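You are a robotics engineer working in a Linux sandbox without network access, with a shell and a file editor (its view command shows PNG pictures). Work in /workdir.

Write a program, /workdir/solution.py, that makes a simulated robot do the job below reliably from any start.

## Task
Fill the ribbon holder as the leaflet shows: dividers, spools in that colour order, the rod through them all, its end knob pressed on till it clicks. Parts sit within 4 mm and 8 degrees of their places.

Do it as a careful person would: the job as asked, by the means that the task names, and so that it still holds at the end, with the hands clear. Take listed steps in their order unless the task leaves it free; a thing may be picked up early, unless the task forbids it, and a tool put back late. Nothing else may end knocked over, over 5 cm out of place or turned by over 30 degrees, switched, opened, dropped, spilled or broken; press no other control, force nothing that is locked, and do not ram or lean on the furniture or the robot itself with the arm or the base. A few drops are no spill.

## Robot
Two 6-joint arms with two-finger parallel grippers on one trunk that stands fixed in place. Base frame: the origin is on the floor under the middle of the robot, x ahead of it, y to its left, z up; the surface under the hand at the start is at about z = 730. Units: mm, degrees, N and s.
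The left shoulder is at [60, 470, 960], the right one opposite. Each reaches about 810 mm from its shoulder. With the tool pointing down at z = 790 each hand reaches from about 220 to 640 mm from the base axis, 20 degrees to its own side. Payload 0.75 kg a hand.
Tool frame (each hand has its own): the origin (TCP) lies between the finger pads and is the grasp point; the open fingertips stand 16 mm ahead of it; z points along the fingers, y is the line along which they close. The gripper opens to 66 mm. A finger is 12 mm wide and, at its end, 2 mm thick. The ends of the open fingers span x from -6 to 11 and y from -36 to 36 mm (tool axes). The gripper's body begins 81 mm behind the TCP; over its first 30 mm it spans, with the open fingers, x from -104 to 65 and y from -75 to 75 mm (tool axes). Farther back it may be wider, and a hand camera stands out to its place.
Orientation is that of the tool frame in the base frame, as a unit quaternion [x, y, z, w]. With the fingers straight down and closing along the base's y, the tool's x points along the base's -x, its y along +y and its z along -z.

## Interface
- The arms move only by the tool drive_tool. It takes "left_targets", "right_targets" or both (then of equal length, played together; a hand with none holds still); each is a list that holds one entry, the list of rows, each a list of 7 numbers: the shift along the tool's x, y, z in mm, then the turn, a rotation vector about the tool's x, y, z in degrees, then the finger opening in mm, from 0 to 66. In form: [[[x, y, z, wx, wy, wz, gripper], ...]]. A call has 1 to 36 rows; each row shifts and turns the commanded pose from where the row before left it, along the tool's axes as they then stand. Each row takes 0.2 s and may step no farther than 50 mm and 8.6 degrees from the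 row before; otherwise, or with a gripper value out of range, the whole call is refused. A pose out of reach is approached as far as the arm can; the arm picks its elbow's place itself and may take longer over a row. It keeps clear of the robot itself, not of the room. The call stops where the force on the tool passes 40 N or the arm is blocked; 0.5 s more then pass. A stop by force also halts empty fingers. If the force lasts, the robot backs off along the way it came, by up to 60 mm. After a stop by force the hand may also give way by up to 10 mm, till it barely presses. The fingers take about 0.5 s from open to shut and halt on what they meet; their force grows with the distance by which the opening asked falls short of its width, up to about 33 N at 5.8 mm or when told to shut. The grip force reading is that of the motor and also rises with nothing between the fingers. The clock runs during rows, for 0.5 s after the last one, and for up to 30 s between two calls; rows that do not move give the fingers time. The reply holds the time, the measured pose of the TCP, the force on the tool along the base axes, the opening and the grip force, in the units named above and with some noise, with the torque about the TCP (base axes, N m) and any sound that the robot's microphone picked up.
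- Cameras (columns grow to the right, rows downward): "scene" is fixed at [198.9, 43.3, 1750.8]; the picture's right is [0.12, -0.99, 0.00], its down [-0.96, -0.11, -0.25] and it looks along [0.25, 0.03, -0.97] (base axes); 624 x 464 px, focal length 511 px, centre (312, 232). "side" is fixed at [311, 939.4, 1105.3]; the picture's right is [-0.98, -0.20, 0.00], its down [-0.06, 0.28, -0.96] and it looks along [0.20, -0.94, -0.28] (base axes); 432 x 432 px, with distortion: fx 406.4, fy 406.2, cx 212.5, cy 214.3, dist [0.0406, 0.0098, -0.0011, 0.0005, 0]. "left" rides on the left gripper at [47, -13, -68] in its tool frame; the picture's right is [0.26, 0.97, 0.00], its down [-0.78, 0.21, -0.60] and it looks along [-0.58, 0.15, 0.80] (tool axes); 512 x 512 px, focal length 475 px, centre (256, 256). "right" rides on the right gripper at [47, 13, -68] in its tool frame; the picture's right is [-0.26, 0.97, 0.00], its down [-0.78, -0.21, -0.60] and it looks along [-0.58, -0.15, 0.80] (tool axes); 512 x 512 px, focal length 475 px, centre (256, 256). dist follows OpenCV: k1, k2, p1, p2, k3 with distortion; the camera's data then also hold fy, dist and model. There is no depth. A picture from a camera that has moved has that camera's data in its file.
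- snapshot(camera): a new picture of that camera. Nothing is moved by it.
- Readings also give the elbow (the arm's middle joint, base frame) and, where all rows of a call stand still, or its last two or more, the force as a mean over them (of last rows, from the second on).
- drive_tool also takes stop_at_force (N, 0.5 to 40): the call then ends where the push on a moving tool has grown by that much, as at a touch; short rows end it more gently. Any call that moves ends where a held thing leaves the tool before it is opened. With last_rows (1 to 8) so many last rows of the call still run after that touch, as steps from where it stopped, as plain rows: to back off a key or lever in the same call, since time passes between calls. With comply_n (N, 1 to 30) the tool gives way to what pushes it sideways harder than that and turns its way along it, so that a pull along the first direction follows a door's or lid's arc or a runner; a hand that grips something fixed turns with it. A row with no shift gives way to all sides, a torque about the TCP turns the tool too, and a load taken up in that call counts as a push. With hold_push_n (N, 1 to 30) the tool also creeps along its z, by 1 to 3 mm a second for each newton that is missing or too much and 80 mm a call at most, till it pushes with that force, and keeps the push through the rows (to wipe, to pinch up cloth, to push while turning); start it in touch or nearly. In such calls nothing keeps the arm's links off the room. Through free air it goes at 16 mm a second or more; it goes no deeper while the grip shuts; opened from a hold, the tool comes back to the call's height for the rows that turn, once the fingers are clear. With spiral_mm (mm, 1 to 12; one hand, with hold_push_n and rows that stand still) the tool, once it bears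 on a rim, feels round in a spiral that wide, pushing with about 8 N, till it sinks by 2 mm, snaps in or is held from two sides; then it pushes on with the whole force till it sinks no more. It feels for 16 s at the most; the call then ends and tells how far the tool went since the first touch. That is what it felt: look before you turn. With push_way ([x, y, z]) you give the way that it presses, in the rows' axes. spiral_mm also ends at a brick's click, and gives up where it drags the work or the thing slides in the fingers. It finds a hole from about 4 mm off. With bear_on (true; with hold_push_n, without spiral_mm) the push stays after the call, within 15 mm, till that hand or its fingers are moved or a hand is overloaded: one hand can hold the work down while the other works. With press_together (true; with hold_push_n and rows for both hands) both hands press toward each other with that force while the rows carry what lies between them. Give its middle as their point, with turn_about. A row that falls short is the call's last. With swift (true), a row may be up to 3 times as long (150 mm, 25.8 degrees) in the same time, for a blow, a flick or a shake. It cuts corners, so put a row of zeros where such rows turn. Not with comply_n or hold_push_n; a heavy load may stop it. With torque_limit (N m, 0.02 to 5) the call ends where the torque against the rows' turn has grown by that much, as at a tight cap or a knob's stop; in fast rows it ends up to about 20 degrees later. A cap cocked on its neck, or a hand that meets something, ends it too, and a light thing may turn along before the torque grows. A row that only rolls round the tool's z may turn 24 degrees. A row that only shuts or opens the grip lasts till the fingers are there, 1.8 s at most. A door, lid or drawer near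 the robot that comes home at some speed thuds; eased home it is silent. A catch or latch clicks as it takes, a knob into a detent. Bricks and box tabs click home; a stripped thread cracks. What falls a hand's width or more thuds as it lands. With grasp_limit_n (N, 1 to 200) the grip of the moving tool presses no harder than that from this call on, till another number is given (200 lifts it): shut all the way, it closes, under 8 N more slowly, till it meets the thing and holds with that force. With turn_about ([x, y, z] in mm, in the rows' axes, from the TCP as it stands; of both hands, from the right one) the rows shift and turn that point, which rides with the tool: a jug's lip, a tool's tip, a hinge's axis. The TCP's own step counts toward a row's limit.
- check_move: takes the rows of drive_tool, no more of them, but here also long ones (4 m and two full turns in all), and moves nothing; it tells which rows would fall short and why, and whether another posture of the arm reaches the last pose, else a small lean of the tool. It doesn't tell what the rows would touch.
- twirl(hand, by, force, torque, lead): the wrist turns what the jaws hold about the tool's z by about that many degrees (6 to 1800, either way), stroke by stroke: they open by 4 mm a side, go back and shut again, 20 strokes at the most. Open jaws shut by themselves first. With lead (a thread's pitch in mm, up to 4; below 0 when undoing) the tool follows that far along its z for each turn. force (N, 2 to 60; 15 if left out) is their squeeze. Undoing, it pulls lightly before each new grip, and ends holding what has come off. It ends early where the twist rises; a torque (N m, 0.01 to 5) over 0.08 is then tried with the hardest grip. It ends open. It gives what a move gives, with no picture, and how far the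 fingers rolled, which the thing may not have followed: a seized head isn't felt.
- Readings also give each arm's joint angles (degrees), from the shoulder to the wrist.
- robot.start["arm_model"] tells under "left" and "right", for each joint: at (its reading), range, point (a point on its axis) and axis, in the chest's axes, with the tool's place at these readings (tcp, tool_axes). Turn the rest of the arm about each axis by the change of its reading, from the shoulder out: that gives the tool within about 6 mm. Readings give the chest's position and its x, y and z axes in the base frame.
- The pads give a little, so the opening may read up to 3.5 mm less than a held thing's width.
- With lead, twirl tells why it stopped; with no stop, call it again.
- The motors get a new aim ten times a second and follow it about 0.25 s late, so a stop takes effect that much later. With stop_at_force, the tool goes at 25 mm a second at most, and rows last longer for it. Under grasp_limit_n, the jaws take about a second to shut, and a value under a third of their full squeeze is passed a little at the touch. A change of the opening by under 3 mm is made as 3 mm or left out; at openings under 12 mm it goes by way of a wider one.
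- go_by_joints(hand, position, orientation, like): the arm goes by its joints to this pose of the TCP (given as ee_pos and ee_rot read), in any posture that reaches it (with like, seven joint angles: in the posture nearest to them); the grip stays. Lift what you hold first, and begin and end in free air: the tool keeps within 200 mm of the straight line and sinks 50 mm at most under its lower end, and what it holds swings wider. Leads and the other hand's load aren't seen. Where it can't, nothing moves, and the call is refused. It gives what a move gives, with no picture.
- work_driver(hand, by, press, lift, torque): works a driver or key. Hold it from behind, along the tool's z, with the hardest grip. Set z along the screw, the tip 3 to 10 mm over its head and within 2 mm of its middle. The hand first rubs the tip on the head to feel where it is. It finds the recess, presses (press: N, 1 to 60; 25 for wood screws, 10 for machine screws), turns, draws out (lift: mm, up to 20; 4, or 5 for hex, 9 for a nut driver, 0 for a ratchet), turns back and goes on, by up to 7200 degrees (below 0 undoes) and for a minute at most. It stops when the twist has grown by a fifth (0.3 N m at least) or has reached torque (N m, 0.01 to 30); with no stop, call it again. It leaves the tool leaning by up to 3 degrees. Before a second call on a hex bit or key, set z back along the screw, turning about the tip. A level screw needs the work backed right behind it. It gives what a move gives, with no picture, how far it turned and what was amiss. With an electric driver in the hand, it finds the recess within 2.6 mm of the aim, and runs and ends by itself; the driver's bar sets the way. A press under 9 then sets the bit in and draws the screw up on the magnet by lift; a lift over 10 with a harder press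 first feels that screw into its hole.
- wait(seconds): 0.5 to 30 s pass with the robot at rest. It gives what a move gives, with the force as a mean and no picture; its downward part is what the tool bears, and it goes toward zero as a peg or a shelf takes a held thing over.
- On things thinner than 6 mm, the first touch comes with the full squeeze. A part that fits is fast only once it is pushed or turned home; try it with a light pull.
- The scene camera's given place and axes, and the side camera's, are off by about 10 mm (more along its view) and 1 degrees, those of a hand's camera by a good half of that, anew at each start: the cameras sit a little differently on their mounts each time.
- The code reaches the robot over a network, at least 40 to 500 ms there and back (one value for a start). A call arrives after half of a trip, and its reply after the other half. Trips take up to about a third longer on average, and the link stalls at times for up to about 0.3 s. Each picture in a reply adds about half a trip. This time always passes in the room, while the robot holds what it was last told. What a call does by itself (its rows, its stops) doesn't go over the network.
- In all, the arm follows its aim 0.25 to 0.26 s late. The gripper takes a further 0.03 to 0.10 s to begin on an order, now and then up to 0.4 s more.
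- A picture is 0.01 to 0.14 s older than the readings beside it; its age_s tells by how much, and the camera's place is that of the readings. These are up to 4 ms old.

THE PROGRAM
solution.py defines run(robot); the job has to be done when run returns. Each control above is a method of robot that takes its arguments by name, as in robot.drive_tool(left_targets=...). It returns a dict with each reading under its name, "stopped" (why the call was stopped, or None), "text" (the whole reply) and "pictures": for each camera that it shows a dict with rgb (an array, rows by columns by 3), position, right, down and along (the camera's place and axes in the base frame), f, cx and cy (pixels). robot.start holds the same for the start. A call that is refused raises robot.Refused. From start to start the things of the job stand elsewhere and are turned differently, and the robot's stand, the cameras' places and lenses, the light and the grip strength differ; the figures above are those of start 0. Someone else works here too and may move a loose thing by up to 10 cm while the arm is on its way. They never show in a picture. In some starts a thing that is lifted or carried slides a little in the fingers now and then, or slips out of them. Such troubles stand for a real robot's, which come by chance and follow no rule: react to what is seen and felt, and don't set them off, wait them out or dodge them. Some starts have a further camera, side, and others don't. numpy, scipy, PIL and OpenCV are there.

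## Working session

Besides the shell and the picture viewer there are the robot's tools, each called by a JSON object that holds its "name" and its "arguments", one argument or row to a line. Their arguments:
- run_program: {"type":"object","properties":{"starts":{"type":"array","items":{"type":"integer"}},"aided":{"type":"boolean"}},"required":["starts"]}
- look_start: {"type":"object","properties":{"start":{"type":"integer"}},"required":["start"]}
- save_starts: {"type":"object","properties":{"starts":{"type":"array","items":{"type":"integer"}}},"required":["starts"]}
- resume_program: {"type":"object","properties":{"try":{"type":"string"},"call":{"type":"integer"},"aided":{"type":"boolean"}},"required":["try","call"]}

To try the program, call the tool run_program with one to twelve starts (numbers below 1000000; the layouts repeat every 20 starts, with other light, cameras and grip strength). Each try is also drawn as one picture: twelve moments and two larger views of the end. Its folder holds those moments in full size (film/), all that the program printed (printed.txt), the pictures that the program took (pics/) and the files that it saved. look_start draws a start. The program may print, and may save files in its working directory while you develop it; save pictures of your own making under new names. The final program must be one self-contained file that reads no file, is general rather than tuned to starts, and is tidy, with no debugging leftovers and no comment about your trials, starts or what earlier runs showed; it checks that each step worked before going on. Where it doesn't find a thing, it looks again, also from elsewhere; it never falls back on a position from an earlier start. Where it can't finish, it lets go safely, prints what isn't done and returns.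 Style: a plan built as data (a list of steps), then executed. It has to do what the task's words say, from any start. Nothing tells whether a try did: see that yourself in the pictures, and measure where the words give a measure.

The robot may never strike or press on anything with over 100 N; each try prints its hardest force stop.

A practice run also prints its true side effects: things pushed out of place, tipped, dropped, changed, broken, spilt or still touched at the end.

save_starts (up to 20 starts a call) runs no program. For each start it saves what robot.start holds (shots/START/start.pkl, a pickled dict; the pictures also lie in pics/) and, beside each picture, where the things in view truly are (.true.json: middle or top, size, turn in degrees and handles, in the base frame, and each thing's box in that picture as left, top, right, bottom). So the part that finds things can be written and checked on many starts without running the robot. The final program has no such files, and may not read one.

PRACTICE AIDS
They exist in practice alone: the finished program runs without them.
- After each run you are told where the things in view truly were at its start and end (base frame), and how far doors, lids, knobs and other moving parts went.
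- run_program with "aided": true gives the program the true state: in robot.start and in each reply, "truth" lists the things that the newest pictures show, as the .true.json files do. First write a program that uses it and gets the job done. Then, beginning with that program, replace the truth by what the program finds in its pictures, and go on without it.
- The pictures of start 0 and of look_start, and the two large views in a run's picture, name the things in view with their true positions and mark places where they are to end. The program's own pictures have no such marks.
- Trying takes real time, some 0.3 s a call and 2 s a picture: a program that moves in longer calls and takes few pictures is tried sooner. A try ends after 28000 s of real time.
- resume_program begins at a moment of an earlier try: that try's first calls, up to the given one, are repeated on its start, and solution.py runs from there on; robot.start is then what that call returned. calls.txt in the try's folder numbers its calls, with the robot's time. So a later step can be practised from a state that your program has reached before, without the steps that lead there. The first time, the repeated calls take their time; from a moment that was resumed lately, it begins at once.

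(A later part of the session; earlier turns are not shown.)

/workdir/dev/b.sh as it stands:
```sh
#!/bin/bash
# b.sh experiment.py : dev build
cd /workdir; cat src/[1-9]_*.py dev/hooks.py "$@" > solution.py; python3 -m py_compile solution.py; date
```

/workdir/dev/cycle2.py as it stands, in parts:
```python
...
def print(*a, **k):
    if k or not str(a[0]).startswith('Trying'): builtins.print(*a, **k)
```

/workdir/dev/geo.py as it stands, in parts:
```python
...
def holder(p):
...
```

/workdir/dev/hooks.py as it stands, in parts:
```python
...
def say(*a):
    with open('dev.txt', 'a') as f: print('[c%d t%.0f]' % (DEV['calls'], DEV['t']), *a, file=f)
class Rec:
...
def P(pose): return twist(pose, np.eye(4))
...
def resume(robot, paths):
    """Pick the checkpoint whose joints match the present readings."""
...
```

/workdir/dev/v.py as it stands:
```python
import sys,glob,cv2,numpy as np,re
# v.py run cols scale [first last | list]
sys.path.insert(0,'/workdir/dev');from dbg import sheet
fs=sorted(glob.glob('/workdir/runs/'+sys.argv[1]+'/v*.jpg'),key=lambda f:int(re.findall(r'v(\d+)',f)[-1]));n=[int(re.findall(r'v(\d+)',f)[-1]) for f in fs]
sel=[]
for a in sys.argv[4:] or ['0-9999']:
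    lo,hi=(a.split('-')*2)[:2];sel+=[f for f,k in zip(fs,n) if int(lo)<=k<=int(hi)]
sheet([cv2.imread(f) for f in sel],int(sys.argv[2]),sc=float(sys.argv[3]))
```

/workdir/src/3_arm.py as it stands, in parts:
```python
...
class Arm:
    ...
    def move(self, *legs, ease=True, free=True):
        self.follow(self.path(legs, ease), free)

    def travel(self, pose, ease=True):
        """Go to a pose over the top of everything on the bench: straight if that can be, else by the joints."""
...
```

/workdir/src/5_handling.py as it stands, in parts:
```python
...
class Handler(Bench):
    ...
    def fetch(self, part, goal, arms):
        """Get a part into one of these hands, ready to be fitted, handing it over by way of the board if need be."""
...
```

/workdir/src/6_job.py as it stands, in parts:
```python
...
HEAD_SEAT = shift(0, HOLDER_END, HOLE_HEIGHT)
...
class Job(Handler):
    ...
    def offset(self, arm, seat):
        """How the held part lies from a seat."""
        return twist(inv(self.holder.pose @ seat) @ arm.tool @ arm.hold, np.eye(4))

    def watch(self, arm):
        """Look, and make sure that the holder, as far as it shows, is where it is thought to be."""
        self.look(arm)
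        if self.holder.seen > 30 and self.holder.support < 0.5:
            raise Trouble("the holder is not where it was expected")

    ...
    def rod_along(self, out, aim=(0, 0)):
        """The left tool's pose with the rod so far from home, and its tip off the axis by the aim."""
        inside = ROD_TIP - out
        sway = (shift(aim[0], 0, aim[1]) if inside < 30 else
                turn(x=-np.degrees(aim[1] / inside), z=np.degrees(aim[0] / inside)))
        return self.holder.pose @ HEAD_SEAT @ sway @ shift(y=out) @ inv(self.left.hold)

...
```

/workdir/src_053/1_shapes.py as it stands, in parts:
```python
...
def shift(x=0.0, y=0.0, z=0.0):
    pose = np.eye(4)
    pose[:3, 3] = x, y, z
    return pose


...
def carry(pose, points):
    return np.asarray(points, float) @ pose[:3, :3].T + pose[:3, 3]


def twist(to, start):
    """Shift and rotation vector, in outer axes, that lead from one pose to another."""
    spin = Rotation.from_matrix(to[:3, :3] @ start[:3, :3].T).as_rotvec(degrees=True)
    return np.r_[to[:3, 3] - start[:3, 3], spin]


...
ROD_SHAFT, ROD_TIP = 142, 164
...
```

```bash
cd /workdir && for d in runs/058_start201 runs/058_start207; do echo == $d; grep -E 'INSPECT|SEATED' $d/dev.txt | tail -12 | cut -c1-140 | head -8; grep -E 'FEED|TROUBLE' $d/dev.txt | sed -E 's/ +/ /g; s/ t[0-9]+\]/]/' | cut -c1-200 | head -36; done
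```

```text
== runs/058_start201
[c242 t419] SEATED red spool [ 0.6 -0.8  0.6  0.2  0.  -0.7] holder [ 3.5 -1.8  0.8  0.   0.  -0.1]
[c297 t503] SEATED orange spool [-4.   0.1  0.5 -0.4 -0.  -0.8] holder [ 3.4 -1.8  0.8  0.   0.  -0.1]
[c323 t541] SEATED yellow spool [-3.7 -1.7 -0.1 -1.3 -0.  -1.6] holder [ 3.3 -1.3  0.8  0.   0.  -0.2]
[c349 t577] SEATED green spool [-3.8 -0.3  0.3 -0.  -0.  -0.2] holder [ 3.5 -1.7  0.8  0.   0.  -0.3]
[c381 t620] SEATED purple spool [ 2.7 -0.1  0.5  0.1  0.   0.1] holder [ 3.5 -1.6  0.8  0.   0.  -0.3]
[c384 t624] INSPECT [ 1.2 -0.9  0.5] [-3.7  0.8  0.4] [-3.7 -1.9  0.3] [-4.  -0.3  0.3] [ 2.6 -0.1  0.2] [81.3 95.9 80.4 62.8 93.5 91.9 87.1
[c408 t655] SEATED yellow spool [-0.8 -0.4  0.7 -1.5 -0.  -1.6] holder [ 3.3 -1.1  0.8  0.   0.  -0.3]
[c629 t950] SEATED rod [-0.  -0.9 -1.3  0.2 -0.   0.4]
[c427] FEED 164.4 [0. 0.] [ -0.6 166.1 -0.5 -0.4 -0.1 -0.4] tip [-1.7 2.1 0.5] [ 7.4 1.1 -5.1] holder [ 4.1 -4. 0.3] hold [-0.2 0.2 0.6 -0.2 -0.1 -0.2]
[c429] FEED 157.1 [0. 0.] [ -1.4 159. -0.4 -0.1 0.3 0.1] tip [-1.1 -5. -0. ] [ 5.1 0.4 -3.6] holder [ 4.2 -4.4 0.3] hold [-0.2 0.2 0.6 -0.1 -0.1 -0.2]
[c431] FEED 150.0 [0. 0.] [ -0.7 151.8 0.1 -0.1 0.1 -0.1] tip [ -1. -12.2 0.3] [ 1.8 0.2 -3.6] holder [ 4.4 -4.2 0.3] hold [-0.2 0.2 0.6 -0.1 -0.2 -0.2]
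[c433] FEED 142.8 [0. 0.] [ -0.2 143.7 0.5 -0.2 0.1 -0.3] tip [ -1.2 -20.3 1. ] [ 3.2 0.3 -1.9] holder [ 4.4 -4.2 0.4] hold [-0.2 0.2 0.6 -0. -0.2 -0.2]
[c435] FEED 134.7 [0. 0.] [ -0.3 135.8 -0. -0.4 0.2 -0.4] tip [ -1.5 -28.2 1.1] [ 4.7 2.1 -2.7] holder [ 4.6 -3.9 0.6] hold [-0.3 0.2 0.6 0.1 -0.5 -0.1]
[c437] FEED 126.8 [0. 0.] [ -1.4 128.7 -0.5 -0.7 0.3 0. ] tip [ -1.3 -35.3 1.4] [ 6.4 0.2 -4.4] holder [ 4.6 -3.9 0.6] hold [-0.3 0.1 0.4 0.2 -1.1 -0.1]
[c439] FEED 119.7 [0. 0.] [ -0.8 120.8 -0.1 -0.7 0.3 -0.1] tip [ -1. -43.2 1.8] [ 0. 1.3 -4.7] holder [ 4.6 -3.8 0.6] hold [-0.3 0.1 0.3 0.3 -1.6 -0. ]
[c441] FEED 111.8 [0. 0.] [ -2.2 116.2 -0.5 -0.4 -0.4 0.8] tip [ -0.1 -47.8 0.7] [ 4. 0.4 -5.3] holder [ 4.4 -7.3 -0.5] hold [-0.4 0.1 0.2 0.4 -1.8 -0. ]
[c443] FEED 107.2 [0. 0.] [ -0.3 108.8 -0.3 -0.3 -0.1 -0.1] tip [ -0.5 -55.2 0.5] [-5.6 0.3 2.1] holder [ 4.3 -7.1 -0.4] hold [-0.4 0.1 0.2 0.4 -1.9 0. ]
[c445] FEED 99.8 [0. 0.] [ -1.2 101.9 -0.1 -0.2 0. -0.2] tip [ -1.8 -62.1 0.5] [-4.3 0.9 1.9] holder [ 4.2 -6.9 -0.6] hold [-0.4 0.1 0.1 0.4 -2. 0. ]
[c447] FEED 92.9 [0. 0.] [-0.2 93.7 -0. -0.1 -0.2 -0.4] tip [ -1.3 -70.3 0.3] [-4.8 0.5 3.1] holder [ 4. -6.4 -0.5] hold [-0.4 0.1 0.2 0.5 -2. 0. ]
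[c449] FEED 84.7 [0. 0.] [-0.3 86.1 0. -0.1 -0.2 -0.6] tip [ -2. -77.9 0.2] [-4.4 1.2 3.2] holder [ 3.9 -6.1 -0.5] hold [-0.4 0.1 0.2 0.6 -2. 0. ]
[c451] FEED 77.1 [0. 0.] [-0.3 78. 0.2 -0.1 -0.1 -0.4] tip [ -1.5 -86. 0.4] [-3.2 1. 1.5] holder [ 3.8 -5.7 -0.6] hold [-0.4 0.1 0.2 0.6 -2. 0. ]
[c453] FEED 69.0 [0. 0.] [-0.8 70.3 0.3 -0. -0.1 -0.5] tip [ -2.2 -93.7 0.4] [-5.3 2. 1.6] holder [ 3.8 -5.6 -0.6] hold [-0.4 0.1 0.2 0.6 -1.9 0. ]
[c455] FEED 61.3 [0. 0.] [-0.1 61.3 1. -0.2 -0.1 -0.4] tip [ -1.2 -102.7 1.5] [-4.1 1.4 2.2] holder [ 3.7 -5.3 -0.4] hold [-0.4 0.1 0.1 0.6 -1.9 0. ]
[c457] FEED 52.3 [0. 0.] [-1.2 54.5 0.2 -0.2 -0. -0.2] tip [ -1.8 -109.5 0.7] [-5.2 1.1 2. ] holder [ 3.6 -5.3 -0.5] hold [-0.4 0.1 0.2 0.5 -1.9 0. ]
[c459] FEED 45.5 [0. 0.] [-0.3 46.4 0.1 0.2 -0.2 -0.2] tip [ -0.9 -117.5 -0.6] [-5.5 0.9 1.6] holder [ 3.4 -4.9 -0.2] hold [-0.3 0.1 0.1 0.4 -1.7 -0. ]
[c461] FEED 37.4 [0. 0.] [-0.7 39. 0.4 0.7 -0.2 0. ] tip [ -0.7 -125. -1.8] [-3.3 1.4 2.9] holder [ 3.5 -4.7 -0.3] hold [-0.4 0.1 0.3 0.3 -1. -0.1]
[c463] FEED 30.0 [0. 0.] [ 0.1 30.6 0.3 0.8 -0.1 0. ] tip [ 0.2 -133.4 -1.9] [-5.8 0.9 0.4] holder [ 3.4 -4.5 -0.1] hold [-0.3 0.1 0.3 0.2 -0.1 -0.1]
[c465] FEED 21.6 [0. 0.] [ 0.2 21.8 0.4 0.6 -0.4 0. ] tip [ 0.3 -142.2 -1.4] [-4. 0.8 2.6] holder [ 3.5 -4. -0.2] hold [-0.4 0.1 0.6 0. 0.6 -0.1]
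[c467] FEED 12.8 [0. 0.] [ 0.4 20.5 0.1 0.5 0.2 -0.3] tip [ -0.4 -143.5 -1.2] [-5.2 2.7 0.7] holder [ 3.4 -9.4 0. ] hold [-0.4 0.1 0.7 0.2 1.1 -0. ]
[c470] FEED 16.0 [-0.1 -0.1] [-0.2 19.3 0.1 -0.2 0.1 0.7] tip [ 1.9 -144.7 0.6] [-1.2 1.6 -0.1] holder [ 3.6 -11.8 -1. ] hold [-0.4 0.1 0.7 0.6 1.1 0.1]
[c472] FEED 10.3 [-0.1 -0.1] [ 0.5 14.8 0.2 0.3 0.6 -0.7] tip [ -1.6 -149.2 -0.7] [-5.6 1.8 0.9] holder [ 3.3 -14.9 -0.6] hold [-0.4 0. 1. 1. 1.5 0.2]
[c475] FEED 9.6 [0.3 0. ] [-0.6 15.1 0.9 -0. -0.1 -0.5] tip [ -1.9 -148.8 0.9] [-5.5 1.9 0.9] holder [ 2.9 -17.5 -0.1] hold [-0.4 0.1 0.7 1. 1.4 0.1]
[c476] TROUBLE push the rod through from the left the rod does not go through
[c508] FEED 163.9 [0. 0.] [ -2.2 164.4 -0.8 -0.1 0.1 -0.1] tip [-2.6 0.4 -0.6] [-2.4 -0.1 1.3] holder [ 1.5 -18.2 -0.2] hold [-0.1 0.2 0.6 -0.8 -0.6 -0.4]
[c510] FEED 155.4 [0. 0.] [ 0.5 156.6 0.7 -0.4 -0.1 -0.9] tip [-2. -7.3 1.7] [-2.6 0.6 0.9] holder [ 2. -18.2 0.2] hold [-0.1 0.2 0.5 -0.7 -0.7 -0.3]
[c512] FEED 147.6 [0. 0.] [ -1. 148.6 -0.5 -0.1 0.1 -0.3] tip [ -1.8 -15.4 -0.2] [ 4.6 0.3 -5.1] holder [ 2.1 -18.3 0.3] hold [-0.1 0.2 0.5 -0.7 -0.7 -0.3]
[c514] FEED 139.6 [0. 0.] [ 0.5 140.7 0.2 -0.3 -0. -0.2] tip [ -0. -23.3 1. ] [ 1.2 1. -3.2] holder [ 2.2 -18.5 0.3] hold [-0.1 0.2 0.5 -0.6 -1. -0.3]
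[c516] FEED 131.7 [0. 0.] [ -0.2 131.4 -0.1 -0.3 -0. -0. ] tip [ -0.2 -32.6 0.7] [ 6.4 0. -3.6] holder [ 2.2 -18.3 0.2] hold [-0.1 0.2 0.4 -0.6 -1.1 -0.3]
[c518] FEED 122.4 [0. 0.] [ -0.4 123.5 0.2 -0.4 -0.2 -0.2] tip [ -0.9 -40.5 1.3] [-5.2 1. 1.3] holder [ 2.2 -18.4 0.2] hold [-0.2 0.2 0.4 -0.5 -1.4 -0.3]
[c520] FEED 114.5 [0. 0.] [ -3.2 118. -0.2 -0.2 -0.1 1.1] tip [ -0. -46. 0.4] [-4.4 1.3 3.1] holder [ 1.9 -20.8 -0.9] hold [-0.2 0.2 0.3 -0.5 -1.6 -0.3]
[c522] FEED 109.0 [0. 0.] [ -0.1 110.1 -0.1 -0.1 0. -0.3] tip [ -1. -53.9 0.1] [-5.1 0.6 1.9] holder [ 2.3 -20.7 -0.5] hold [-0.2 0.2 0.3 -0.5 -1.6 -0.2]
[c524] FEED 101.1 [0. 0.] [ 0.7 101.5 0. 0. -0.3 -0.7] tip [ -1.2 -62.5 -0.1] [-0.2 0.4 -0.4] holder [ 2.7 -20.6 -0.4] hold [-0.2 0.2 0.3 -0.4 -1.7 -0.2]
[c526] FEED 92.5 [0. 0.] [-0.1 92.3 0.4 -0.2 -0.1 -0.2] tip [ -0.7 -71.7 1.1] [-4.9 1.1 0.8] holder [ 3.2 -20.1 -0.3] hold [-0.2 0.1 0.3 -0.4 -1.8 -0.2]
[c528] FEED 83.3 [0. 0.] [-0.6 82.9 -0.2 -0.2 0.1 -0.4] tip [ -1.7 -81.1 0.4] [-5.7 0.7 2.5] holder [ 3. -19.9 -0.3] hold [-0.2 0.2 0.4 -0.3 -1.7 -0.2]
== runs/058_start207
[c293 t427] SEATED orange spool [ 2.2  0.3  0.9 -0.1 -0.  -0.6] holder [-2.2  6.   0.8  0.   0.  -0.4]
[c343 t503] SEATED yellow spool [ 1.1 -2.2  0.9  0.   0.  -0.1] holder [-2.4  6.2  0.8  0.   0.  -0.4]
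[c369 t536] SEATED green spool [ 0.6  0.1  0.4 -0.1 -0.  -0.7] holder [-2.2  6.1  0.8  0.   0.  -0.5]
[c402 t580] SEATED purple spool [-0.9 -0.1  0.5 -0.1 -0.   0.1] holder [-2.   6.2  0.8  0.   0.  -0.5]
[c405 t584] INSPECT [-4.1 -0.9  1.2] [2.4 0.4 0.8] [ 0.8 -1.1  0.8] [ 1.  -0.1  0.2] [-0.8 -0.2  0.2] [89.9 91.2 72.6 87.8 80.4 94.8 88.5 98
[c786 t1068] SEATED rod [ 0.7 -0.2 -1.   0.2  0.   0. ]
[c847 t1169] SEATED knob [-0.2  1.2 -1.9 -0.2 -0.1 -0. ] 41 0.9756098 holder [  5.5 -56.2   0.8   0.    0.   -9.9]
[c854 t1188] INSPECT [-3.6 -0.6  1.2] [-0.8  0.8  0.8] [-2.  -2.9  0.5] [-3.7 -2.4  0.6] [-2.8 -2.8  0.2] [ 80.5  82.8  79.5  72.4  82.6  91
[c424] FEED 163.6 [0. 0.] [ -0.9 165. -0.9 0.4 0.4 -0.2] tip [-1.3 1. -2. ] [ 5.8 0.8 -4.3] holder [-1.8 3.3 -0.3] hold [-0.2 0.2 0.3 0.1 0.1 -0.1]
[c426] FEED 156.0 [0. 0.] [ -0.3 157.2 -1. -0. 0.1 -0.3] tip [-1.1 -6.8 -0.9] [ 7.6 0. -4. ] holder [-1.5 3.2 -0. ] hold [-0.2 0.2 0.3 0.1 -0.1 -0.1]
[c428] FEED 148.2 [0. 0.] [ -0.5 149.3 0.6 0.2 -0.2 0.4] tip [ 0.5 -14.7 -0. ] [ 6.4 -0.1 -5.3] holder [-1.9 3.6 -0.5] hold [-0.2 0.2 0.3 0.1 -0.1 -0.1]
[c430] FEED 140.3 [0. 0.] [ 0.3 142. 0.3 0. -0.3 -0.1] tip [ -0.1 -22. 0.2] [-4.6 0.6 1.8] holder [-1.8 3.6 -0.4] hold [-0.2 0.1 0.3 0.2 -0.1 -0.1]
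[c432] FEED 133.0 [0. 0.] [ 0.2 134.3 0.4 0.1 -0.3 -0.3] tip [ -0.6 -29.7 0.2] [-3.7 1. 1.7] holder [-1.8 3.4 -0.4] hold [-0.2 0.1 0.2 0.2 -0.1 -0.1]
[c434] FEED 125.3 [0. 0.] [ -0. 127.4 0.6 0. -0.3 -0.4] tip [ -1.3 -36.6 0.5] [-5.9 1. 2.2] holder [-1.7 3. -0.4] hold [-0.2 0.1 0.2 0.2 -0.3 -0.1]
[c436] FEED 118.4 [0. 0.] [ -0.9 119. 0.7 0. 0.1 0.3] tip [ 0. -45. 0.7] [-3.9 1. 0.8] holder [-1.9 3. -0.7] hold [-0.2 0.1 0.2 0.2 -0.4 -0.1]
[c438] FEED 110.0 [0. 0.] [ -0.6 112.3 0.9 -0. 0.1 0.1] tip [ -0.3 -51.7 1. ] [-5.6 1.7 2.9] holder [-1.6 2.3 -0.6] hold [-0.3 0.1 0.2 0.3 -0.4 -0. ]
[c440] FEED 103.3 [0. 0.] [ -0.6 103.1 1.2 -0.1 -0. 0.1] tip [ -0.3 -60.9 1.6] [-5.7 1.8 2.1] holder [-1.8 2.3 -0.6] hold [-0.3 0.1 0.1 0.4 -0.7 -0. ]
[c442] FEED 94.1 [0. 0.] [-0.7 94.6 1.4 -0. 0. -0. ] tip [ -0.8 -69.4 1.5] [-6.5 1.5 2.6] holder [-2. 2.4 -0.6] hold [-0.3 0.1 0.1 0.4 -0.8 -0. ]
[c444] FEED 85.6 [0. 0.] [-0.7 86.4 1.3 0.1 -0.1 -0.2] tip [ -1.3 -77.6 1. ] [-4.5 1.6 2.5] holder [-2. 2.5 -0.5] hold [-0.3 0.1 0.1 0.5 -0.8 -0. ]
[c446] FEED 77.4 [0. 0.] [-0.7 78.5 1.3 -0. -0.3 -0.2] tip [ -1.2 -85.5 1.4] [-5.3 2. 3.6] holder [-2.4 3.1 -0.7] hold [-0.3 0.1 0. 0.5 -1. 0. ]
[c448] FEED 69.5 [0. 0.] [-1.4 70.9 1.4 0. -0.2 0. ] tip [ -1.3 -93.1 1.4] [-5.1 1.6 1. ] holder [-2.4 3.3 -0.9] hold [-0.3 0.1 0. 0.5 -1. 0. ]
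[c450] FEED 61.9 [0. 0.] [-1. 62.5 1.5 -0.1 -0.3 0.2] tip [ -0.6 -101.5 1.6] [-6.9 1.4 1.6] holder [-2.8 3.7 -1.1] hold [-0.3 0.1 -0. 0.4 -1.1 0. ]
[c452] FEED 53.5 [0. 0.] [-2.8 54.4 1.1 -0.3 -0.4 0.9] tip [ -0.3 -109.6 2. ] [-4.3 1.6 2.9] holder [-2.9 4.6 -2.2] hold [-0.3 0.1 -0.1 0.4 -1.5 0. ]
[c454] FEED 45.4 [0. 0.] [-2.2 45.6 1.5 0.1 -0.3 0.4] tip [ -0.9 -118.4 1.2] [-5.2 2.9 3.1] holder [-2.2 4.8 -2.5] hold [-0.3 0.1 -0.2 0.3 -1.7 0. ]
[c456] FEED 36.6 [0. 0.] [-2. 39.4 1. 0. -0.3 0.8] tip [ 0.3 -124.6 1. ] [-6.9 2.4 1.9] holder [-1.8 4.9 -3.4] hold [-0.3 0. -0.4 0.2 -2.1 0. ]
[c458] FEED 30.4 [0. 0.] [-1.2 31.6 0.6 0.4 -0.4 0.7] tip [ 0.7 -132.3 -0.4] [-5.4 3.8 3.2] holder [-2.1 5.4 -4. ] hold [-0.5 0.1 -0.2 -0.1 -1.9 -0.1]
[c460] FEED 22.6 [0. 0.] [ 0.7 25. 0.5 1.4 -0. 0.1] tip [ 0.9 -138.9 -3.6] [-8.3 3.2 2.1] holder [-2.3 5.2 -3.8] hold [-0.4 0.1 -0.2 -0. -0.7 -0.1]
[c462] FEED 16.0 [0. 0.] [ 0.9 19.8 0.3 1.1 0.1 0. ] tip [ 1. -144.1 -2.9] [-5.8 3.7 4.3] holder [-2.3 4.5 -4. ] hold [-0.4 0.1 0.1 0.3 0.3 -0. ]
[c464] FEED 10.8 [0. 0.] [-0.6 21.6 0.7 0.4 0. -0.3] tip [ -1.4 -142.4 -0.3] [1.5 1.9 1.5] holder [-0. -2. -4.1] hold [-0.4 0. 0.1 1.2 0.1 0.3]
[c467] FEED 13.1 [-0.1 -0.1] [-2.1 25.6 -0.1 0.8 -0.2 0. ] tip [ -2. -138.4 -2.4] [-7.2 3.7 2.7] holder [ 4.2 -10.5 -4.1] hold [-0.3 0. 0.1 1.2 0.6 0.3]
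[c468] TROUBLE push the rod through from the left the rod does not go through
[c502] FEED 165.2 [0. 0.] [ -1.5 166. 0.5 0.1 0.2 0.2] tip [-1. 2. 0.2] [-6.3 0.2 1.8] holder [ 4.5 -5.6 -4.2] hold [-0.4 0.1 0.6 0.4 -0.4 0. ]
[c504] FEED 157.0 [0. 0.] [ -0.3 159.3 -0.4 0.4 -0.3 -0. ] tip [-0.4 -4.7 -1.4] [-2.4 0.8 2.1] holder [ 4.7 -6.8 -4.3] hold [-0.4 0.1 0.6 0.4 -0.4 0. ]
[c506] FEED 150.3 [0. 0.] [ -1. 152.1 0.4 0.2 0.2 -0.1] tip [ -1.4 -11.9 -0.2] [-7. -0.3 2.2] holder [ 4.6 -6.4 -4.3] hold [-0.4 0.1 0.6 0.4 -0.4 0. ]
[c508] FEED 143.1 [0. 0.] [ -1.2 144.5 0.3 0.1 0. 0.6] tip [ 0.4 -19.4 -0.1] [-4.3 1. 2.3] holder [ 4.1 -6.3 -4.8] hold [-0.4 0.1 0.6 0.5 -0.5 0. ]
[c510] FEED 135.5 [0. 0.] [ -1.1 136.3 0.2 -0.1 0.1 0.1] tip [ -0.7 -27.7 0.5] [-6.3 -0.1 2.6] holder [ 4. -6.5 -4.8] hold [-0.4 0.1 0.5 0.5 -0.7 0. ]
[c512] FEED 127.3 [0. 0.] [ -1. 128.4 0.2 -0.1 -0.2 0.2] tip [ -0.5 -35.6 0.4] [-5.8 0.9 1.7] holder [ 4. -6.5 -4.9] hold [-0.4 0.1 0.5 0.4 -0.9 -0. ]
[c514] FEED 119.4 [0. 0.] [ -0.5 121.2 0.4 -0.1 -0.2 -0.4] tip [ -1.6 -42.8 0.7] [-5.4 1.1 2.5] holder [ 4.2 -6.5 -4.5] hold [-0.4 0.1 0.4 0.4 -1.1 -0. ]
[c516] FEED 112.2 [0. 0.] [ -0.2 113.3 0.7 -0.1 -0.1 -0.6] tip [ -1.8 -50.7 1. ] [-5. 1.5 2.5] holder [ 4.5 -6.6 -4.2] hold [-0.4 0.1 0.4 0.3 -1.3 -0. ]
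[c518] FEED 104.3 [0. 0.] [ -0.7 105.1 0.6 -0.1 0. 0.2] tip [ -0.2 -58.9 0.7] [-3.3 1.9 1.7] holder [ 4.3 -6.6 -4.3] hold [-0.4 0.1 0.3 0.3 -1.5 -0. ]
[c520] FEED 96.1 [0. 0.] [ 0.8 95.7 1.1 0. -0.3 -0.4] tip [ -0.2 -68.3 1. ] [-3.8 1.3 2.1] holder [ 4.6 -6.2 -4. ] hold [-0.4 0.1 0.3 0.3 -1.6 -0. ]
[c522] FEED 86.7 [0. 0.] [-0.6 88. 1.1 0.1 -0.3 -0.3] tip [ -1.4 -76. 0.9] [-5.4 1.8 2.6] holder [ 4.7 -5.8 -3.9] hold [-0.4 0.1 0.3 0.3 -1.6 -0. ]
[c524] FEED 79.0 [0. 0.] [-1. 79.9 0.5 -0.4 -0.3 -0.3] tip [ -1.8 -84.1 1.6] [-5.8 1. 3.5] holder [ 4.9 -5.7 -3.7] hold [-0.4 0.1 0.1 0.3 -2.1 -0. ]
[c526] FEED 70.9 [0. 0.] [-1. 71.7 0.8 -0.1 -0.2 -0.2] tip [ -1.6 -92.3 1.1] [-4. 1.2 3.4] holder [ 4.8 -5.3 -3.6] hold [-0.4 0.1 0.1 0.3 -2.2 -0.1]
```

```bash
cd /workdir && cat > dev/feed.sh <<'E'
#!/bin/bash
# feed.sh DIR [maxout] : compact feed lines: target aim | out, x z offset | tip x z | force | holder
grep -E 'FEED|TROUBLE|SEATED rod' runs/$1/dev.txt | tr -d '[]' | awk -v m=${2:-32} '$3=="FEED" && $8<m {printf "%s aim %s %s out %s at %s %s tip %s %s F %s %s %s H %s %s %s roll %s\n",$1,$5,$6,$8,$7,$9,$14,$16,$17,$18,$19,$21,$22,$23,$29} $3!="FEED" {print substr($0,1,70)}'
E
chmod +x dev/feed.sh; for d in 058_start201 058_start207; do echo == $d; dev/feed.sh $d; done; for d in 058_start200 058_start211 058_start206; do echo == $d; dev/feed.sh $d; done
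```

```text
== 058_start201
c463 aim 0. 0. out 30.6 at 0.1 0.3 tip 0.2 -1.9 F -5.8 0.9 0.4 H 3.4 -4.5 -0.1 roll -0.1
c465 aim 0. 0. out 21.8 at 0.2 0.4 tip 0.3 -1.4 F -4. 0.8 2.6 H 3.5 -4. -0.2 roll 0.6
c467 aim 0. 0. out 20.5 at 0.4 0.1 tip -0.4 -1.2 F -5.2 2.7 0.7 H 3.4 -9.4 0. roll 1.1
c470 aim -0.1 -0.1 out 19.3 at -0.2 0.1 tip 1.9 0.6 F -1.2 1.6 -0.1 H 3.6 -11.8 -1. roll 1.1
c472 aim -0.1 -0.1 out 14.8 at 0.5 0.2 tip -1.6 -0.7 F -5.6 1.8 0.9 H 3.3 -14.9 -0.6 roll 1.5
c475 aim 0.3 0. out 15.1 at -0.6 0.9 tip -1.9 0.9 F -5.5 1.9 0.9 H 2.9 -17.5 -0.1 roll 1.4
c476 t746 TROUBLE push the rod through from the left the rod does not 
c540 aim 0. 0. out 28.4 at 0.1 0.1 tip -0.4 -1.9 F -4.5 1.3 1.9 H 3.2 -18.1 -0.4 roll -0.4
c542 aim 0. 0. out 20.6 at 0.8 0.1 tip 0.6 -1.4 F -4.9 2.3 3.1 H 3.3 -17.7 -0.5 roll 0.2
c544 aim 0. 0. out 21.3 at 0.7 -0.4 tip 0.8 -2.1 F -4.7 3.1 1.8 H 3.8 -24.3 -1.5 roll 0.6
c547 aim -0.1 -0.1 out 19. at 0.4 1.8 tip 0.8 0.9 F -3.6 1.9 0. H 5.3 -26.4 -1.1 roll 0.7
c549 aim -0.1 -0.1 out 13.3 at 1.3 -0.5 tip -0.7 -1.7 F -6.1 2.8 1.3 H 5.4 -27.2 -0.7 roll 0.9
c551 aim -0.1 -0.1 out 11.1 at -0.7 -0.6 tip -0.2 0.3 F 6.1 -1.4 -4.1 H 7.4 -32.9 -0.4 roll 0.5
c552 t851 TROUBLE push the rod through from the left the rod does not 
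c616 aim 0. 0. out 26.6 at -0.5 -0. tip 0. -0.6 F -2.8 2.7 2.3 H 10.6 -41.5 4.5 roll 1.6
c618 aim 0. 0. out 19.6 at 0.6 0.3 tip -1.4 -0.1 F -6.4 3.1 1.9 H 10.6 -42.7 4.8 roll 1.4
c620 aim 0. 0. out 11.2 at -0.1 0.6 tip -1.7 -1.1 F -5.9 2.8 2.3 H 10.4 -43.6 4.7 roll 1.6
c622 aim 0. 0. out 0.7 at -0.2 0.4 tip -0.8 -0.6 F -5.6 2.8 2.5 H 10.6 -43.5 4.9 roll 1.8
c629 t950 SEATED rod -0.  -0.9 -1.3  0.2 -0.   0.4
== 058_start207
c458 aim 0. 0. out 31.6 at -1.2 0.6 tip 0.7 -0.4 F -5.4 3.8 3.2 H -2.1 5.4 -4. roll -1.9
c460 aim 0. 0. out 25. at 0.7 0.5 tip 0.9 -3.6 F -8.3 3.2 2.1 H -2.3 5.2 -3.8 roll -0.7
c462 aim 0. 0. out 19.8 at 0.9 0.3 tip 1. -2.9 F -5.8 3.7 4.3 H -2.3 4.5 -4. roll 0.3
c464 aim 0. 0. out 21.6 at -0.6 0.7 tip -1.4 -0.3 F 1.5 1.9 1.5 H -0. -2. -4.1 roll 0.1
c467 aim -0.1 -0.1 out 25.6 at -2.1 -0.1 tip -2. -2.4 F -7.2 3.7 2.7 H 4.2 -10.5 -4.1 roll 0.6
c468 t662 TROUBLE push the rod through from the left the rod does not 
c536 aim 0. 0. out 29.4 at -0.7 1. tip -1.8 -3.6 F -6.5 2.6 2.9 H 4.1 -5.2 -4.3 roll -0.6
c538 aim 0. 0. out 31.7 at -1.9 0.5 tip -2.9 -0.5 F -7.9 4.3 3. H 5.7 -13.2 -4.5 roll -0.9
c541 aim -0.1 -0.1 out 26. at -0.3 0.1 tip -1.4 -1.9 F -8.4 4.7 3.1 H 6.4 -13.4 -4.6 roll -0.3
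c543 aim -0.1 -0.1 out 20.5 at 0.3 0.5 tip -0.4 1.2 F -6.6 5.8 3.1 H 5.7 -13.5 -4.6 roll -1.
c545 aim -0.1 -0.1 out 24.6 at -0.8 -0.5 tip -0.9 -5.2 F -4.5 4.4 1.1 H 7.7 -22.4 -4.5 roll 0.3
c546 t760 TROUBLE push the rod through from the left the rod does not 
c610 aim 0. 0. out 31.6 at 2. 0.2 tip 0.8 -3.4 F -7.1 2.8 2.8 H 4.9 -20.4 -4.3 roll -1.3
c612 aim 0. 0. out 26.3 at -1.1 -1.4 tip 1. -4.1 F -5.4 2.2 2.1 H 6.1 -22.5 -5.2 roll -0.5
c614 aim 0. 0. out 18.7 at 0.3 -1. tip -0.1 -2.8 F -3.3 2.7 1.2 H 6.2 -22.5 -5.7 roll -0.1
c616 aim 0. 0. out 13.2 at -1.4 -0.7 tip -2.2 -2. F 8.7 -2.2 -5.7 H 6.8 -21.8 -6. roll -0.3
c618 aim 0. 0. out 11.4 at 0.2 -1.2 tip 2.4 -4.4 F -6.3 4.5 2.3 H 7.1 -24.2 -6.6 roll 0.6
c621 aim -0.1 -0.1 out 20.8 at 0.6 -0.1 tip -1.2 -0.8 F -2.9 2.4 1.1 H 6.3 -36. -6.4 roll 0.4
c622 t861 TROUBLE push the rod through from the left the rod does not 
c687 aim 0. 0. out 31.3 at -0.6 -0.6 tip 0.2 -2.8 F -6.6 4.6 1.5 H 7.2 -35.8 -6.4 roll -1.8
c689 aim 0. 0. out 24.2 at 0.1 -0.6 tip 0.5 -3.8 F -6.1 2.3 1.5 H 7.1 -35.6 -6.4 roll -1.
c691 aim 0. 0. out 18.8 at -0.2 -0.8 tip -2.2 -4.9 F -7.4 4. 0.5 H 7.1 -35.9 -6.2 roll 0.2
c693 aim 0. 0. out 13.7 at -1.9 0.3 tip -4.2 2.1 F 3.7 0.3 -4.7 H 7.1 -36.5 -6.1 roll -0.8
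c695 aim 0. 0. out 9.5 at 1.6 -0.8 tip 0.3 -6. F -0.1 0.9 -1.1 H 7.1 -38.3 -5.5 roll 0.6
c698 aim -0.1 -0.1 out 10.1 at 0. -1. tip -0.3 -1.9 F -5.5 3.3 1.2 H 7.4 -39.1 -5.6 roll 0.6
c701 aim 0.3 0. out 10.1 at -1.9 -0.4 tip -1.5 -0.3 F -7.5 4.4 1.3 H 7.8 -40.8 -5.9 roll 0.4
c704 aim -0.4 0.3 out 18.4 at -1.2 -0.3 tip 5.7 -1.2 F -6.7 3.8 2.1 H 3.4 -49.6 -8.3 roll 0.5
c705 t964 TROUBLE push the rod through from the left the rod does not 
c771 aim 0. 0. out 29.2 at -0.6 0.1 tip -0.1 -2.6 F -8. 4.3 1.4 H 6.9 -53. -10.3 roll -0.9
c773 aim 0. 0. out 20.7 at 0.9 -0.9 tip 0.9 -5.2 F -6.1 4.2 1.1 H 7.1 -51.3 -10.5 roll 0.1
c775 aim 0. 0. out 13.8 at 0.1 0.2 tip -4.1 -1.6 F -7.2 3.6 2.1 H 7.9 -51.5 -10.1 roll 0.4
c777 aim 0. 0. out 3.8 at -0.4 0.3 tip -0.9 -2.3 F 8.2 -3.6 -4.7 H 8.1 -51.6 -9.9 roll 0.9
c779 aim 0. 0. out -0. at 0.1 0.2 tip -2. -0.6 F -7.7 4.9 1.2 H 8.3 -51.8 -9.8 roll 0.6
c786 t1068 SEATED rod  0.7 -0.2 -1.   0.2  0.   0. 
== 058_start200
c565 aim 0. 0. out 22.6 at 0.1 0.7 tip -0.9 0.1 F -6. 1.1 2.4 H 2.5 -2.2 -2.3 roll 0.1
c567 aim 0. 0. out 12.9 at 0.6 0.8 tip 0.1 0.6 F -5.7 2.4 2.7 H 2.5 -1.8 -2.3 roll 0.3
c569 aim 0. 0. out 3.9 at 0.5 0.8 tip -0.5 1.4 F -5.7 1.8 2. H 2.7 -1.6 -2.2 roll 0.1
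c571 aim 0. 0. out -0.1 at 0.7 0.2 tip -0.4 0.1 F -5.2 2.5 1.4 H 2.8 -1.6 -2.1 roll 0.4
c578 t879 SEATED rod -0.1  0.1 -0.7 -0.  -0.  -0.1
== 058_start211
c490 aim 0. 0. out 25.7 at 0.6 -0.9 tip 0.8 -4. F -8. 3.5 1.3 H -0.9 2.6 -2.2 roll -0.8
c492 aim 0. 0. out 19.5 at 1.1 -1.5 tip 2.2 -4.1 F -10. 5.3 3.5 H -0.7 2.5 -2.4 roll -0.3
c494 aim 0. 0. out 13.7 at -0.7 -1.1 tip 0.6 0.1 F -7.7 4.9 3. H 0.4 0.5 -2.8 roll -0.9
c496 aim 0. 0. out 5.7 at 0.6 -0.9 tip -0.7 -3.8 F -7.5 3.9 0.8 H 0.8 0.8 -2.8 roll 0.1
c498 aim 0. 0. out 0.2 at 1.1 -0.4 tip 0.9 0.4 F 7.9 -3.4 -3.8 H 1.2 0.9 -2.8 roll -0.3
c505 t804 SEATED rod  0.9  0.5 -0.8  0.4  0.  -0.2
== 058_start206
c510 aim 0. 0. out 28.3 at -0.1 0.3 tip 2.6 -2.6 F 0.8 0.6 -0.2 H 8.7 -1.9 -3. roll -0.8
c512 aim 0. 0. out 23.6 at 0.4 0.4 tip -1.2 -4.2 F -7. 2.4 0.8 H 8.5 -2.3 -2.9 roll 0.1
c514 aim 0. 0. out 18. at -0.4 -0.2 tip 1. -0.9 F 1.7 0.1 0.1 H 9.7 -3.9 -3.7 roll 0.3
c516 aim 0. 0. out 13.8 at 0.1 0.7 tip -5.7 2.5 F -6.6 3.5 1. H 10.1 -6.3 -2.8 roll -0.9
c519 aim -0.1 -0.1 out 5.7 at -0.3 -0.1 tip -2.9 -3.1 F -8.2 5.2 2. H 10.6 -6.2 -2. roll -0.1
c521 aim -0.1 -0.1 out 0.1 at -0.7 0.5 tip -3.1 0.5 F -7.7 6. 0.7 H 10.8 -6.2 -1.8 roll -0.4
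c528 t882 SEATED rod -0.6  0.1 -0.7 -0.2 -0.   0.3
c535 t902 TROUBLE press the knob on till it clicks the knob is not whe
```

```bash
cd /workdir && python3 dev/v.py 058_start207 3 0.9 460-468 540-546
```

```text
(no output)
```

View /workdir/tmp/a.png

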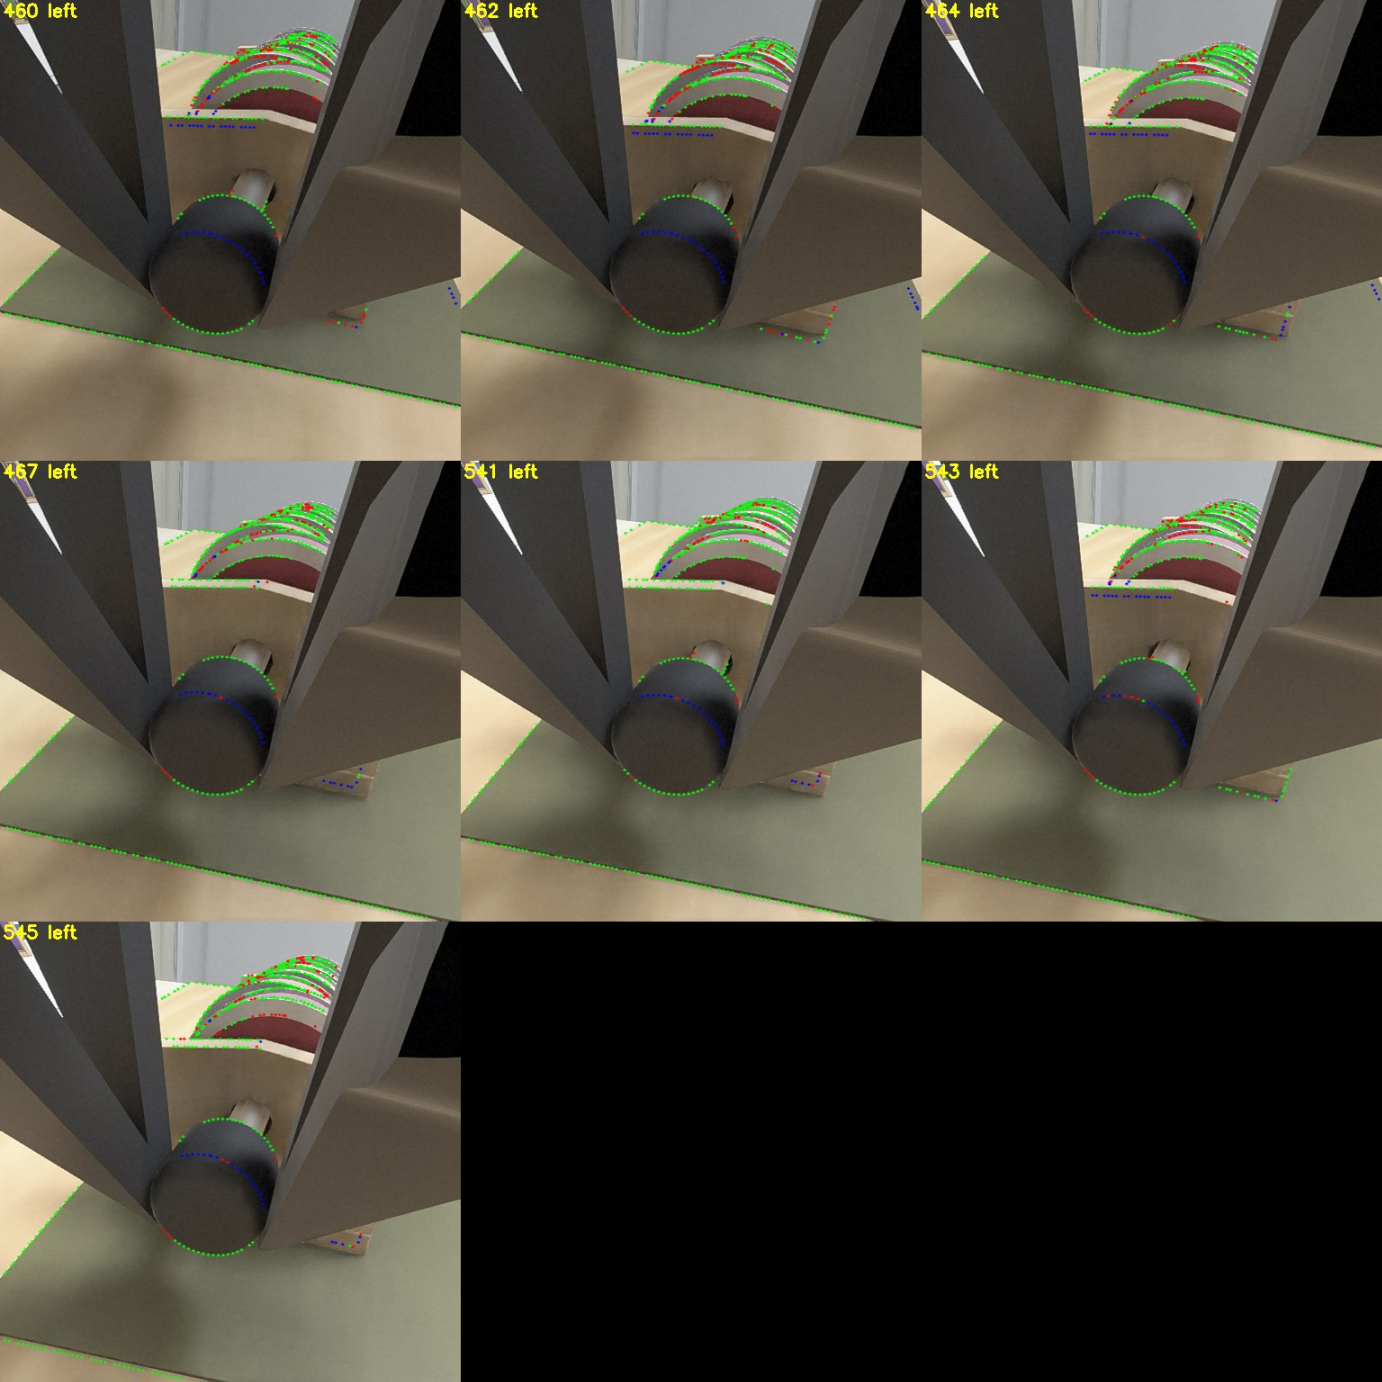

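```bash
cd /workdir && for s in 201 207 206 211; do grep 'CHECKPOINT centre_spools$' runs/058_start$s/dev.txt; done
cat > dev/feed.py <<'E'

def trial(job, variant):
    arm = job.left
    arm.move((job.rod_along(ROD_TIP + 8), 6), free=False); job.watch(arm); job.watch(arm)
    hold, stood = arm.hold, job.holder.pose
    out = job.offset(arm, HEAD_SEAT)[1]; caught = None; log = []
    while out > 1:
        aim = (0, variant[1] * (out < 60))
        before, target = out, max(out - 9, -1)
        arm.move((job.rod_along(target, aim), 4), free=False)
        if out > variant[2] or target < 0: job.watch(arm)
        if variant[0]: arm.hold = hold
        out = job.offset(arm, HEAD_SEAT)[1]
        tip = carry(inv(job.holder.pose @ HEAD_SEAT) @ arm.tool @ arm.hold, [(0, -ROD_TIP, 0)])[0]
        say('  FEED %.1f' % target, np.array(aim), job.offset(arm, HEAD_SEAT), 'tip', tip, arm.force, 'holder', P(job.holder.pose)[[0, 1, 5]], 'hold', twist(arm.hold, arm.grasped))
        if before - out < 0.5 * (before - target):
            if out > 3.5: caught = out
            break
    moved = twist(job.holder.pose, stood)[[0, 1, 5]]
    arm.hold = hold
    arm.move((job.rod_along(out + 5), 4), (job.rod_along(ROD_TIP + 12), 8), free=False)
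    job.watch(arm)
    say('TRIAL', *variant, 'caught', caught and round(caught), 'moved', moved, 'pivoted %.1f' % twist(arm.hold, hold)[4])
def run(robot):
    robot = Rec(robot)
    job = resume(robot, ['058_start%d/cp_centre_spools.pkl' % s for s in range(200, 212)])
    try:
        arm = job.left
        job.fetch(job.rod, job.holder.pose @ HEAD_SEAT, [arm])
        arm.travel(shift(z=15) @ job.rod_along(ROD_TIP + 20)); job.watch(arm)
        for n in range(ROUNDS):
            for variant in VARIANTS: trial(job, variant)
    except Exception: say(traceback.format_exc()); print('CRASH', traceback.format_exc()[-300:])
ROUNDS = 4; VARIANTS = [(1, 0, 0), (1, 1, 0), (0, 0, 0)]
E
dev/b.sh dev/full.py dev/feed.py
```

```text
[c408 t655] CHECKPOINT centre_spools
[c405 t584] CHECKPOINT centre_spools
[c463 t785] CHECKPOINT centre_spools
[c437 t715] CHECKPOINT centre_spools
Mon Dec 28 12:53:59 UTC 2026
```

{"name": "resume_program", "arguments": {
  "try": "058_start207",
  "call": 405,
  "aided": true
}}

```text
start 207: the program ran to its end; ended at 1026 s after 410 calls; force stops 0; side effects: ribbon rod is still touched; picture: runs/059_start207/film.png
truly, at the start (base frame, mm): ribbon spool middle [380.0, -25.0, 765.0], turned 0.0 degrees; ribbon spool middle [380.0, -181.0, 765.0], turned 0.0 degrees; ribbon spool middle [380.0, -129.0, 765.0], turned 0.0 degrees; ribbon spool middle [380.0, 27.0, 765.0], turned 0.0 degrees; ribbon spool middle [380.0, -77.0, 765.0], turned 0.0 degrees; divider middle [530.0, -68.0, 759.0], turned -90.0 degrees; divider middle [530.0, -108.0, 759.0], turned -90.0 degrees; divider middle [530.0, -148.0, 759.0], turned -90.0 degrees; divider middle [530.0, -188.0, 759.0], turned -90.0 degrees; spool rod middle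 [360.0, 324.0, 757.0], turned -179.0 degrees; end knob middle [374.0, 146.0, 748.0], turned 86.0 degrees; ribbon work board middle [450.0, 122.0, 744.0], turned -90.0 degrees; ribbon holder middle [490.0, 122.0, 767.0], turned -90.0 degrees
truly, at the end (base frame, mm): ribbon spool middle [599.0, 278.0, 775.0], turned 158.0 degrees; ribbon spool middle [594.0, 253.0, 775.0], turned -21.0 degrees; ribbon spool middle [582.0, 226.0, 775.0], turned -21.0 degrees; ribbon spool middle [572.0, 201.0, 775.0], turned 154.0 degrees; ribbon spool middle [559.0, 174.0, 775.0], turned 158.0 degrees; divider middle [596.0, 266.0, 769.0], turned -111.0 degrees; divider middle [586.0, 240.0, 769.0], turned -111.0 degrees; divider middle [576.0, 214.0, 769.0], turned -112.0 degrees; divider middle [566.0, 188.0, 769.0], turned -111.0 degrees; spool rod middle [583.0, 230.0, 776.0], turned 151.0 degrees; end knob middle [374.0, 146.0, 748.0], turned 87.0 degrees; ribbon holder middle [581.0, 227.0, 767.0], turned -111.0 degrees; ribbon holder leaflet middle [780.0, 143.0, 863.0], turned -93.0 degrees; ribbon work board middle [450.0, 122.0, 744.0], turned -90.0 degrees; leaf pane middle [552.0, 596.0, 739.0], turned 144.0 degrees; leaf pane middle [671.0, 612.0, 740.0], turned 86.0 degrees
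CRASH ^^^^^
  File "solution.py", line 2003, in follow
    try: return _follow(self, path, free)
                ~~~~~~~^^^^^^^^^^^^^^^^^^
  File "solution.py", line 784, in follow
    raise Trouble(f"the {self.side} hand does not reach that far")
<run_path>.Trouble: the left hand does not reach that far
```

{"name": "resume_program", "arguments": {
  "try": "058_start201",
  "call": 408,
  "aided": true
}}

```text
start 201: the program ran to its end; ended at 1183 s after 447 calls; force stops 0; side effects: ribbon rod is still touched; picture: runs/060_start201/film.png
truly, at the start (base frame, mm): ribbon spool middle [330.0, 25.0, 765.0], turned 0.0 degrees; ribbon spool middle [330.0, -131.0, 765.0], turned 0.0 degrees; ribbon spool middle [330.0, -79.0, 765.0], turned 0.0 degrees; ribbon spool middle [330.0, 77.0, 765.0], turned 0.0 degrees; ribbon spool middle [330.0, -27.0, 765.0], turned 0.0 degrees; divider middle [480.0, -18.0, 759.0], turned -90.0 degrees; divider middle [480.0, -58.0, 759.0], turned -90.0 degrees; divider middle [480.0, -98.0, 759.0], turned -90.0 degrees; divider middle [480.0, -138.0, 759.0], turned -90.0 degrees; spool rod middle [310.0, 374.0, 757.0], turned -179.0 degrees; end knob middle [325.0, 231.0, 748.0], turned 84.0 degrees; ribbon holder middle [440.0, 172.0, 767.0], turned -90.0 degrees; ribbon work board middle [400.0, 172.0, 744.0], turned -90.0 degrees
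truly, at the end (base frame, mm): ribbon spool middle [513.0, 187.0, 775.0], turned -30.0 degrees; ribbon spool middle [499.0, 164.0, 775.0], turned -28.0 degrees; ribbon spool middle [487.0, 140.0, 775.0], turned 150.0 degrees; ribbon spool middle [472.0, 114.0, 775.0], turned -31.0 degrees; ribbon spool middle [460.0, 90.0, 775.0], turned 153.0 degrees; divider middle [508.0, 176.0, 769.0], turned -119.0 degrees; divider middle [495.0, 152.0, 769.0], turned -119.0 degrees; divider middle [481.0, 128.0, 769.0], turned -119.0 degrees; divider middle [468.0, 104.0, 769.0], turned 60.0 degrees; spool rod middle [568.0, 291.0, 776.0], turned 130.0 degrees; end knob middle [325.0, 231.0, 748.0], turned 84.0 degrees; ribbon holder middle [488.0, 140.0, 767.0], turned -119.0 degrees; ribbon holder leaflet middle [722.0, 95.0, 863.0], turned -88.0 degrees; ribbon work board middle [400.0, 172.0, 744.0], turned -90.0 degrees; leaf pane middle [621.0, 662.0, 740.0], turned 86.0 degrees; leaf pane middle [502.0, 646.0, 739.0], turned 144.0 degrees
```

```bash
cd /workdir; for d in runs/059_* runs/060_*; do echo == $d; grep TRIAL $d/dev.txt | cut -d' ' -f4- | sort -s -k1,3; done
```

```text
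== runs/059_start207
0 0 0 caught None moved [ 4.5 -0.4 -2.2] pivoted -0.4
0 0 0 caught None moved [ 9.4 -3.2 -2.7] pivoted 0.4
0 0 0 caught None moved [ 3.1 -0.7  0.7] pivoted 0.0
1 0 0 caught None moved [-0.6  2.3  0.2] pivoted -0.3
1 0 0 caught 140 moved [ 0.3 -5.4 -1. ] pivoted -0.3
1 0 0 caught None moved [ 2.9 -1.1 -1.8] pivoted 0.1
1 0 0 caught 156 moved [ 5.1 -1.2  1.6] pivoted 0.0
1 1 0 caught None moved [0.6 0.5 0.7] pivoted -0.2
1 1 0 caught None moved [10.4  1.5 -4.3] pivoted 0.2
1 1 0 caught None moved [ 3.4 -0.6 -2.1] pivoted 0.3
== runs/060_start201
0 0 0 caught None moved [ 2.4  0.5 -1.1] pivoted 0.2
0 0 0 caught 121 moved [ 0.5 -3.9 -0.3] pivoted 0.0
0 0 0 caught 4 moved [ 5.2  0.  -0.6] pivoted 0.3
0 0 0 caught 45 moved [  6.3 -11.1  -9.5] pivoted 0.9
1 0 0 caught 16 moved [-0.5 -0.1 -0.3] pivoted -0.5
1 0 0 caught 121 moved [ 0.4 -3.8 -0.4] pivoted -0.2
1 0 0 caught 14 moved [ 6.7 -1.2 -3.3] pivoted 0.6
1 0 0 caught 26 moved [ 4.6 -5.7 -3.3] pivoted 1.0
1 1 0 caught None moved [ 1.2  0.9 -1.1] pivoted -0.1
1 1 0 caught 127 moved [ 0.  -2.9 -0.6] pivoted 0.0
1 1 0 caught 144 moved [ 0.2 -3.7 -0.1] pivoted 0.1
1 1 0 caught 14 moved [ 9.4 -4.2 -7.7] pivoted 0.9
```

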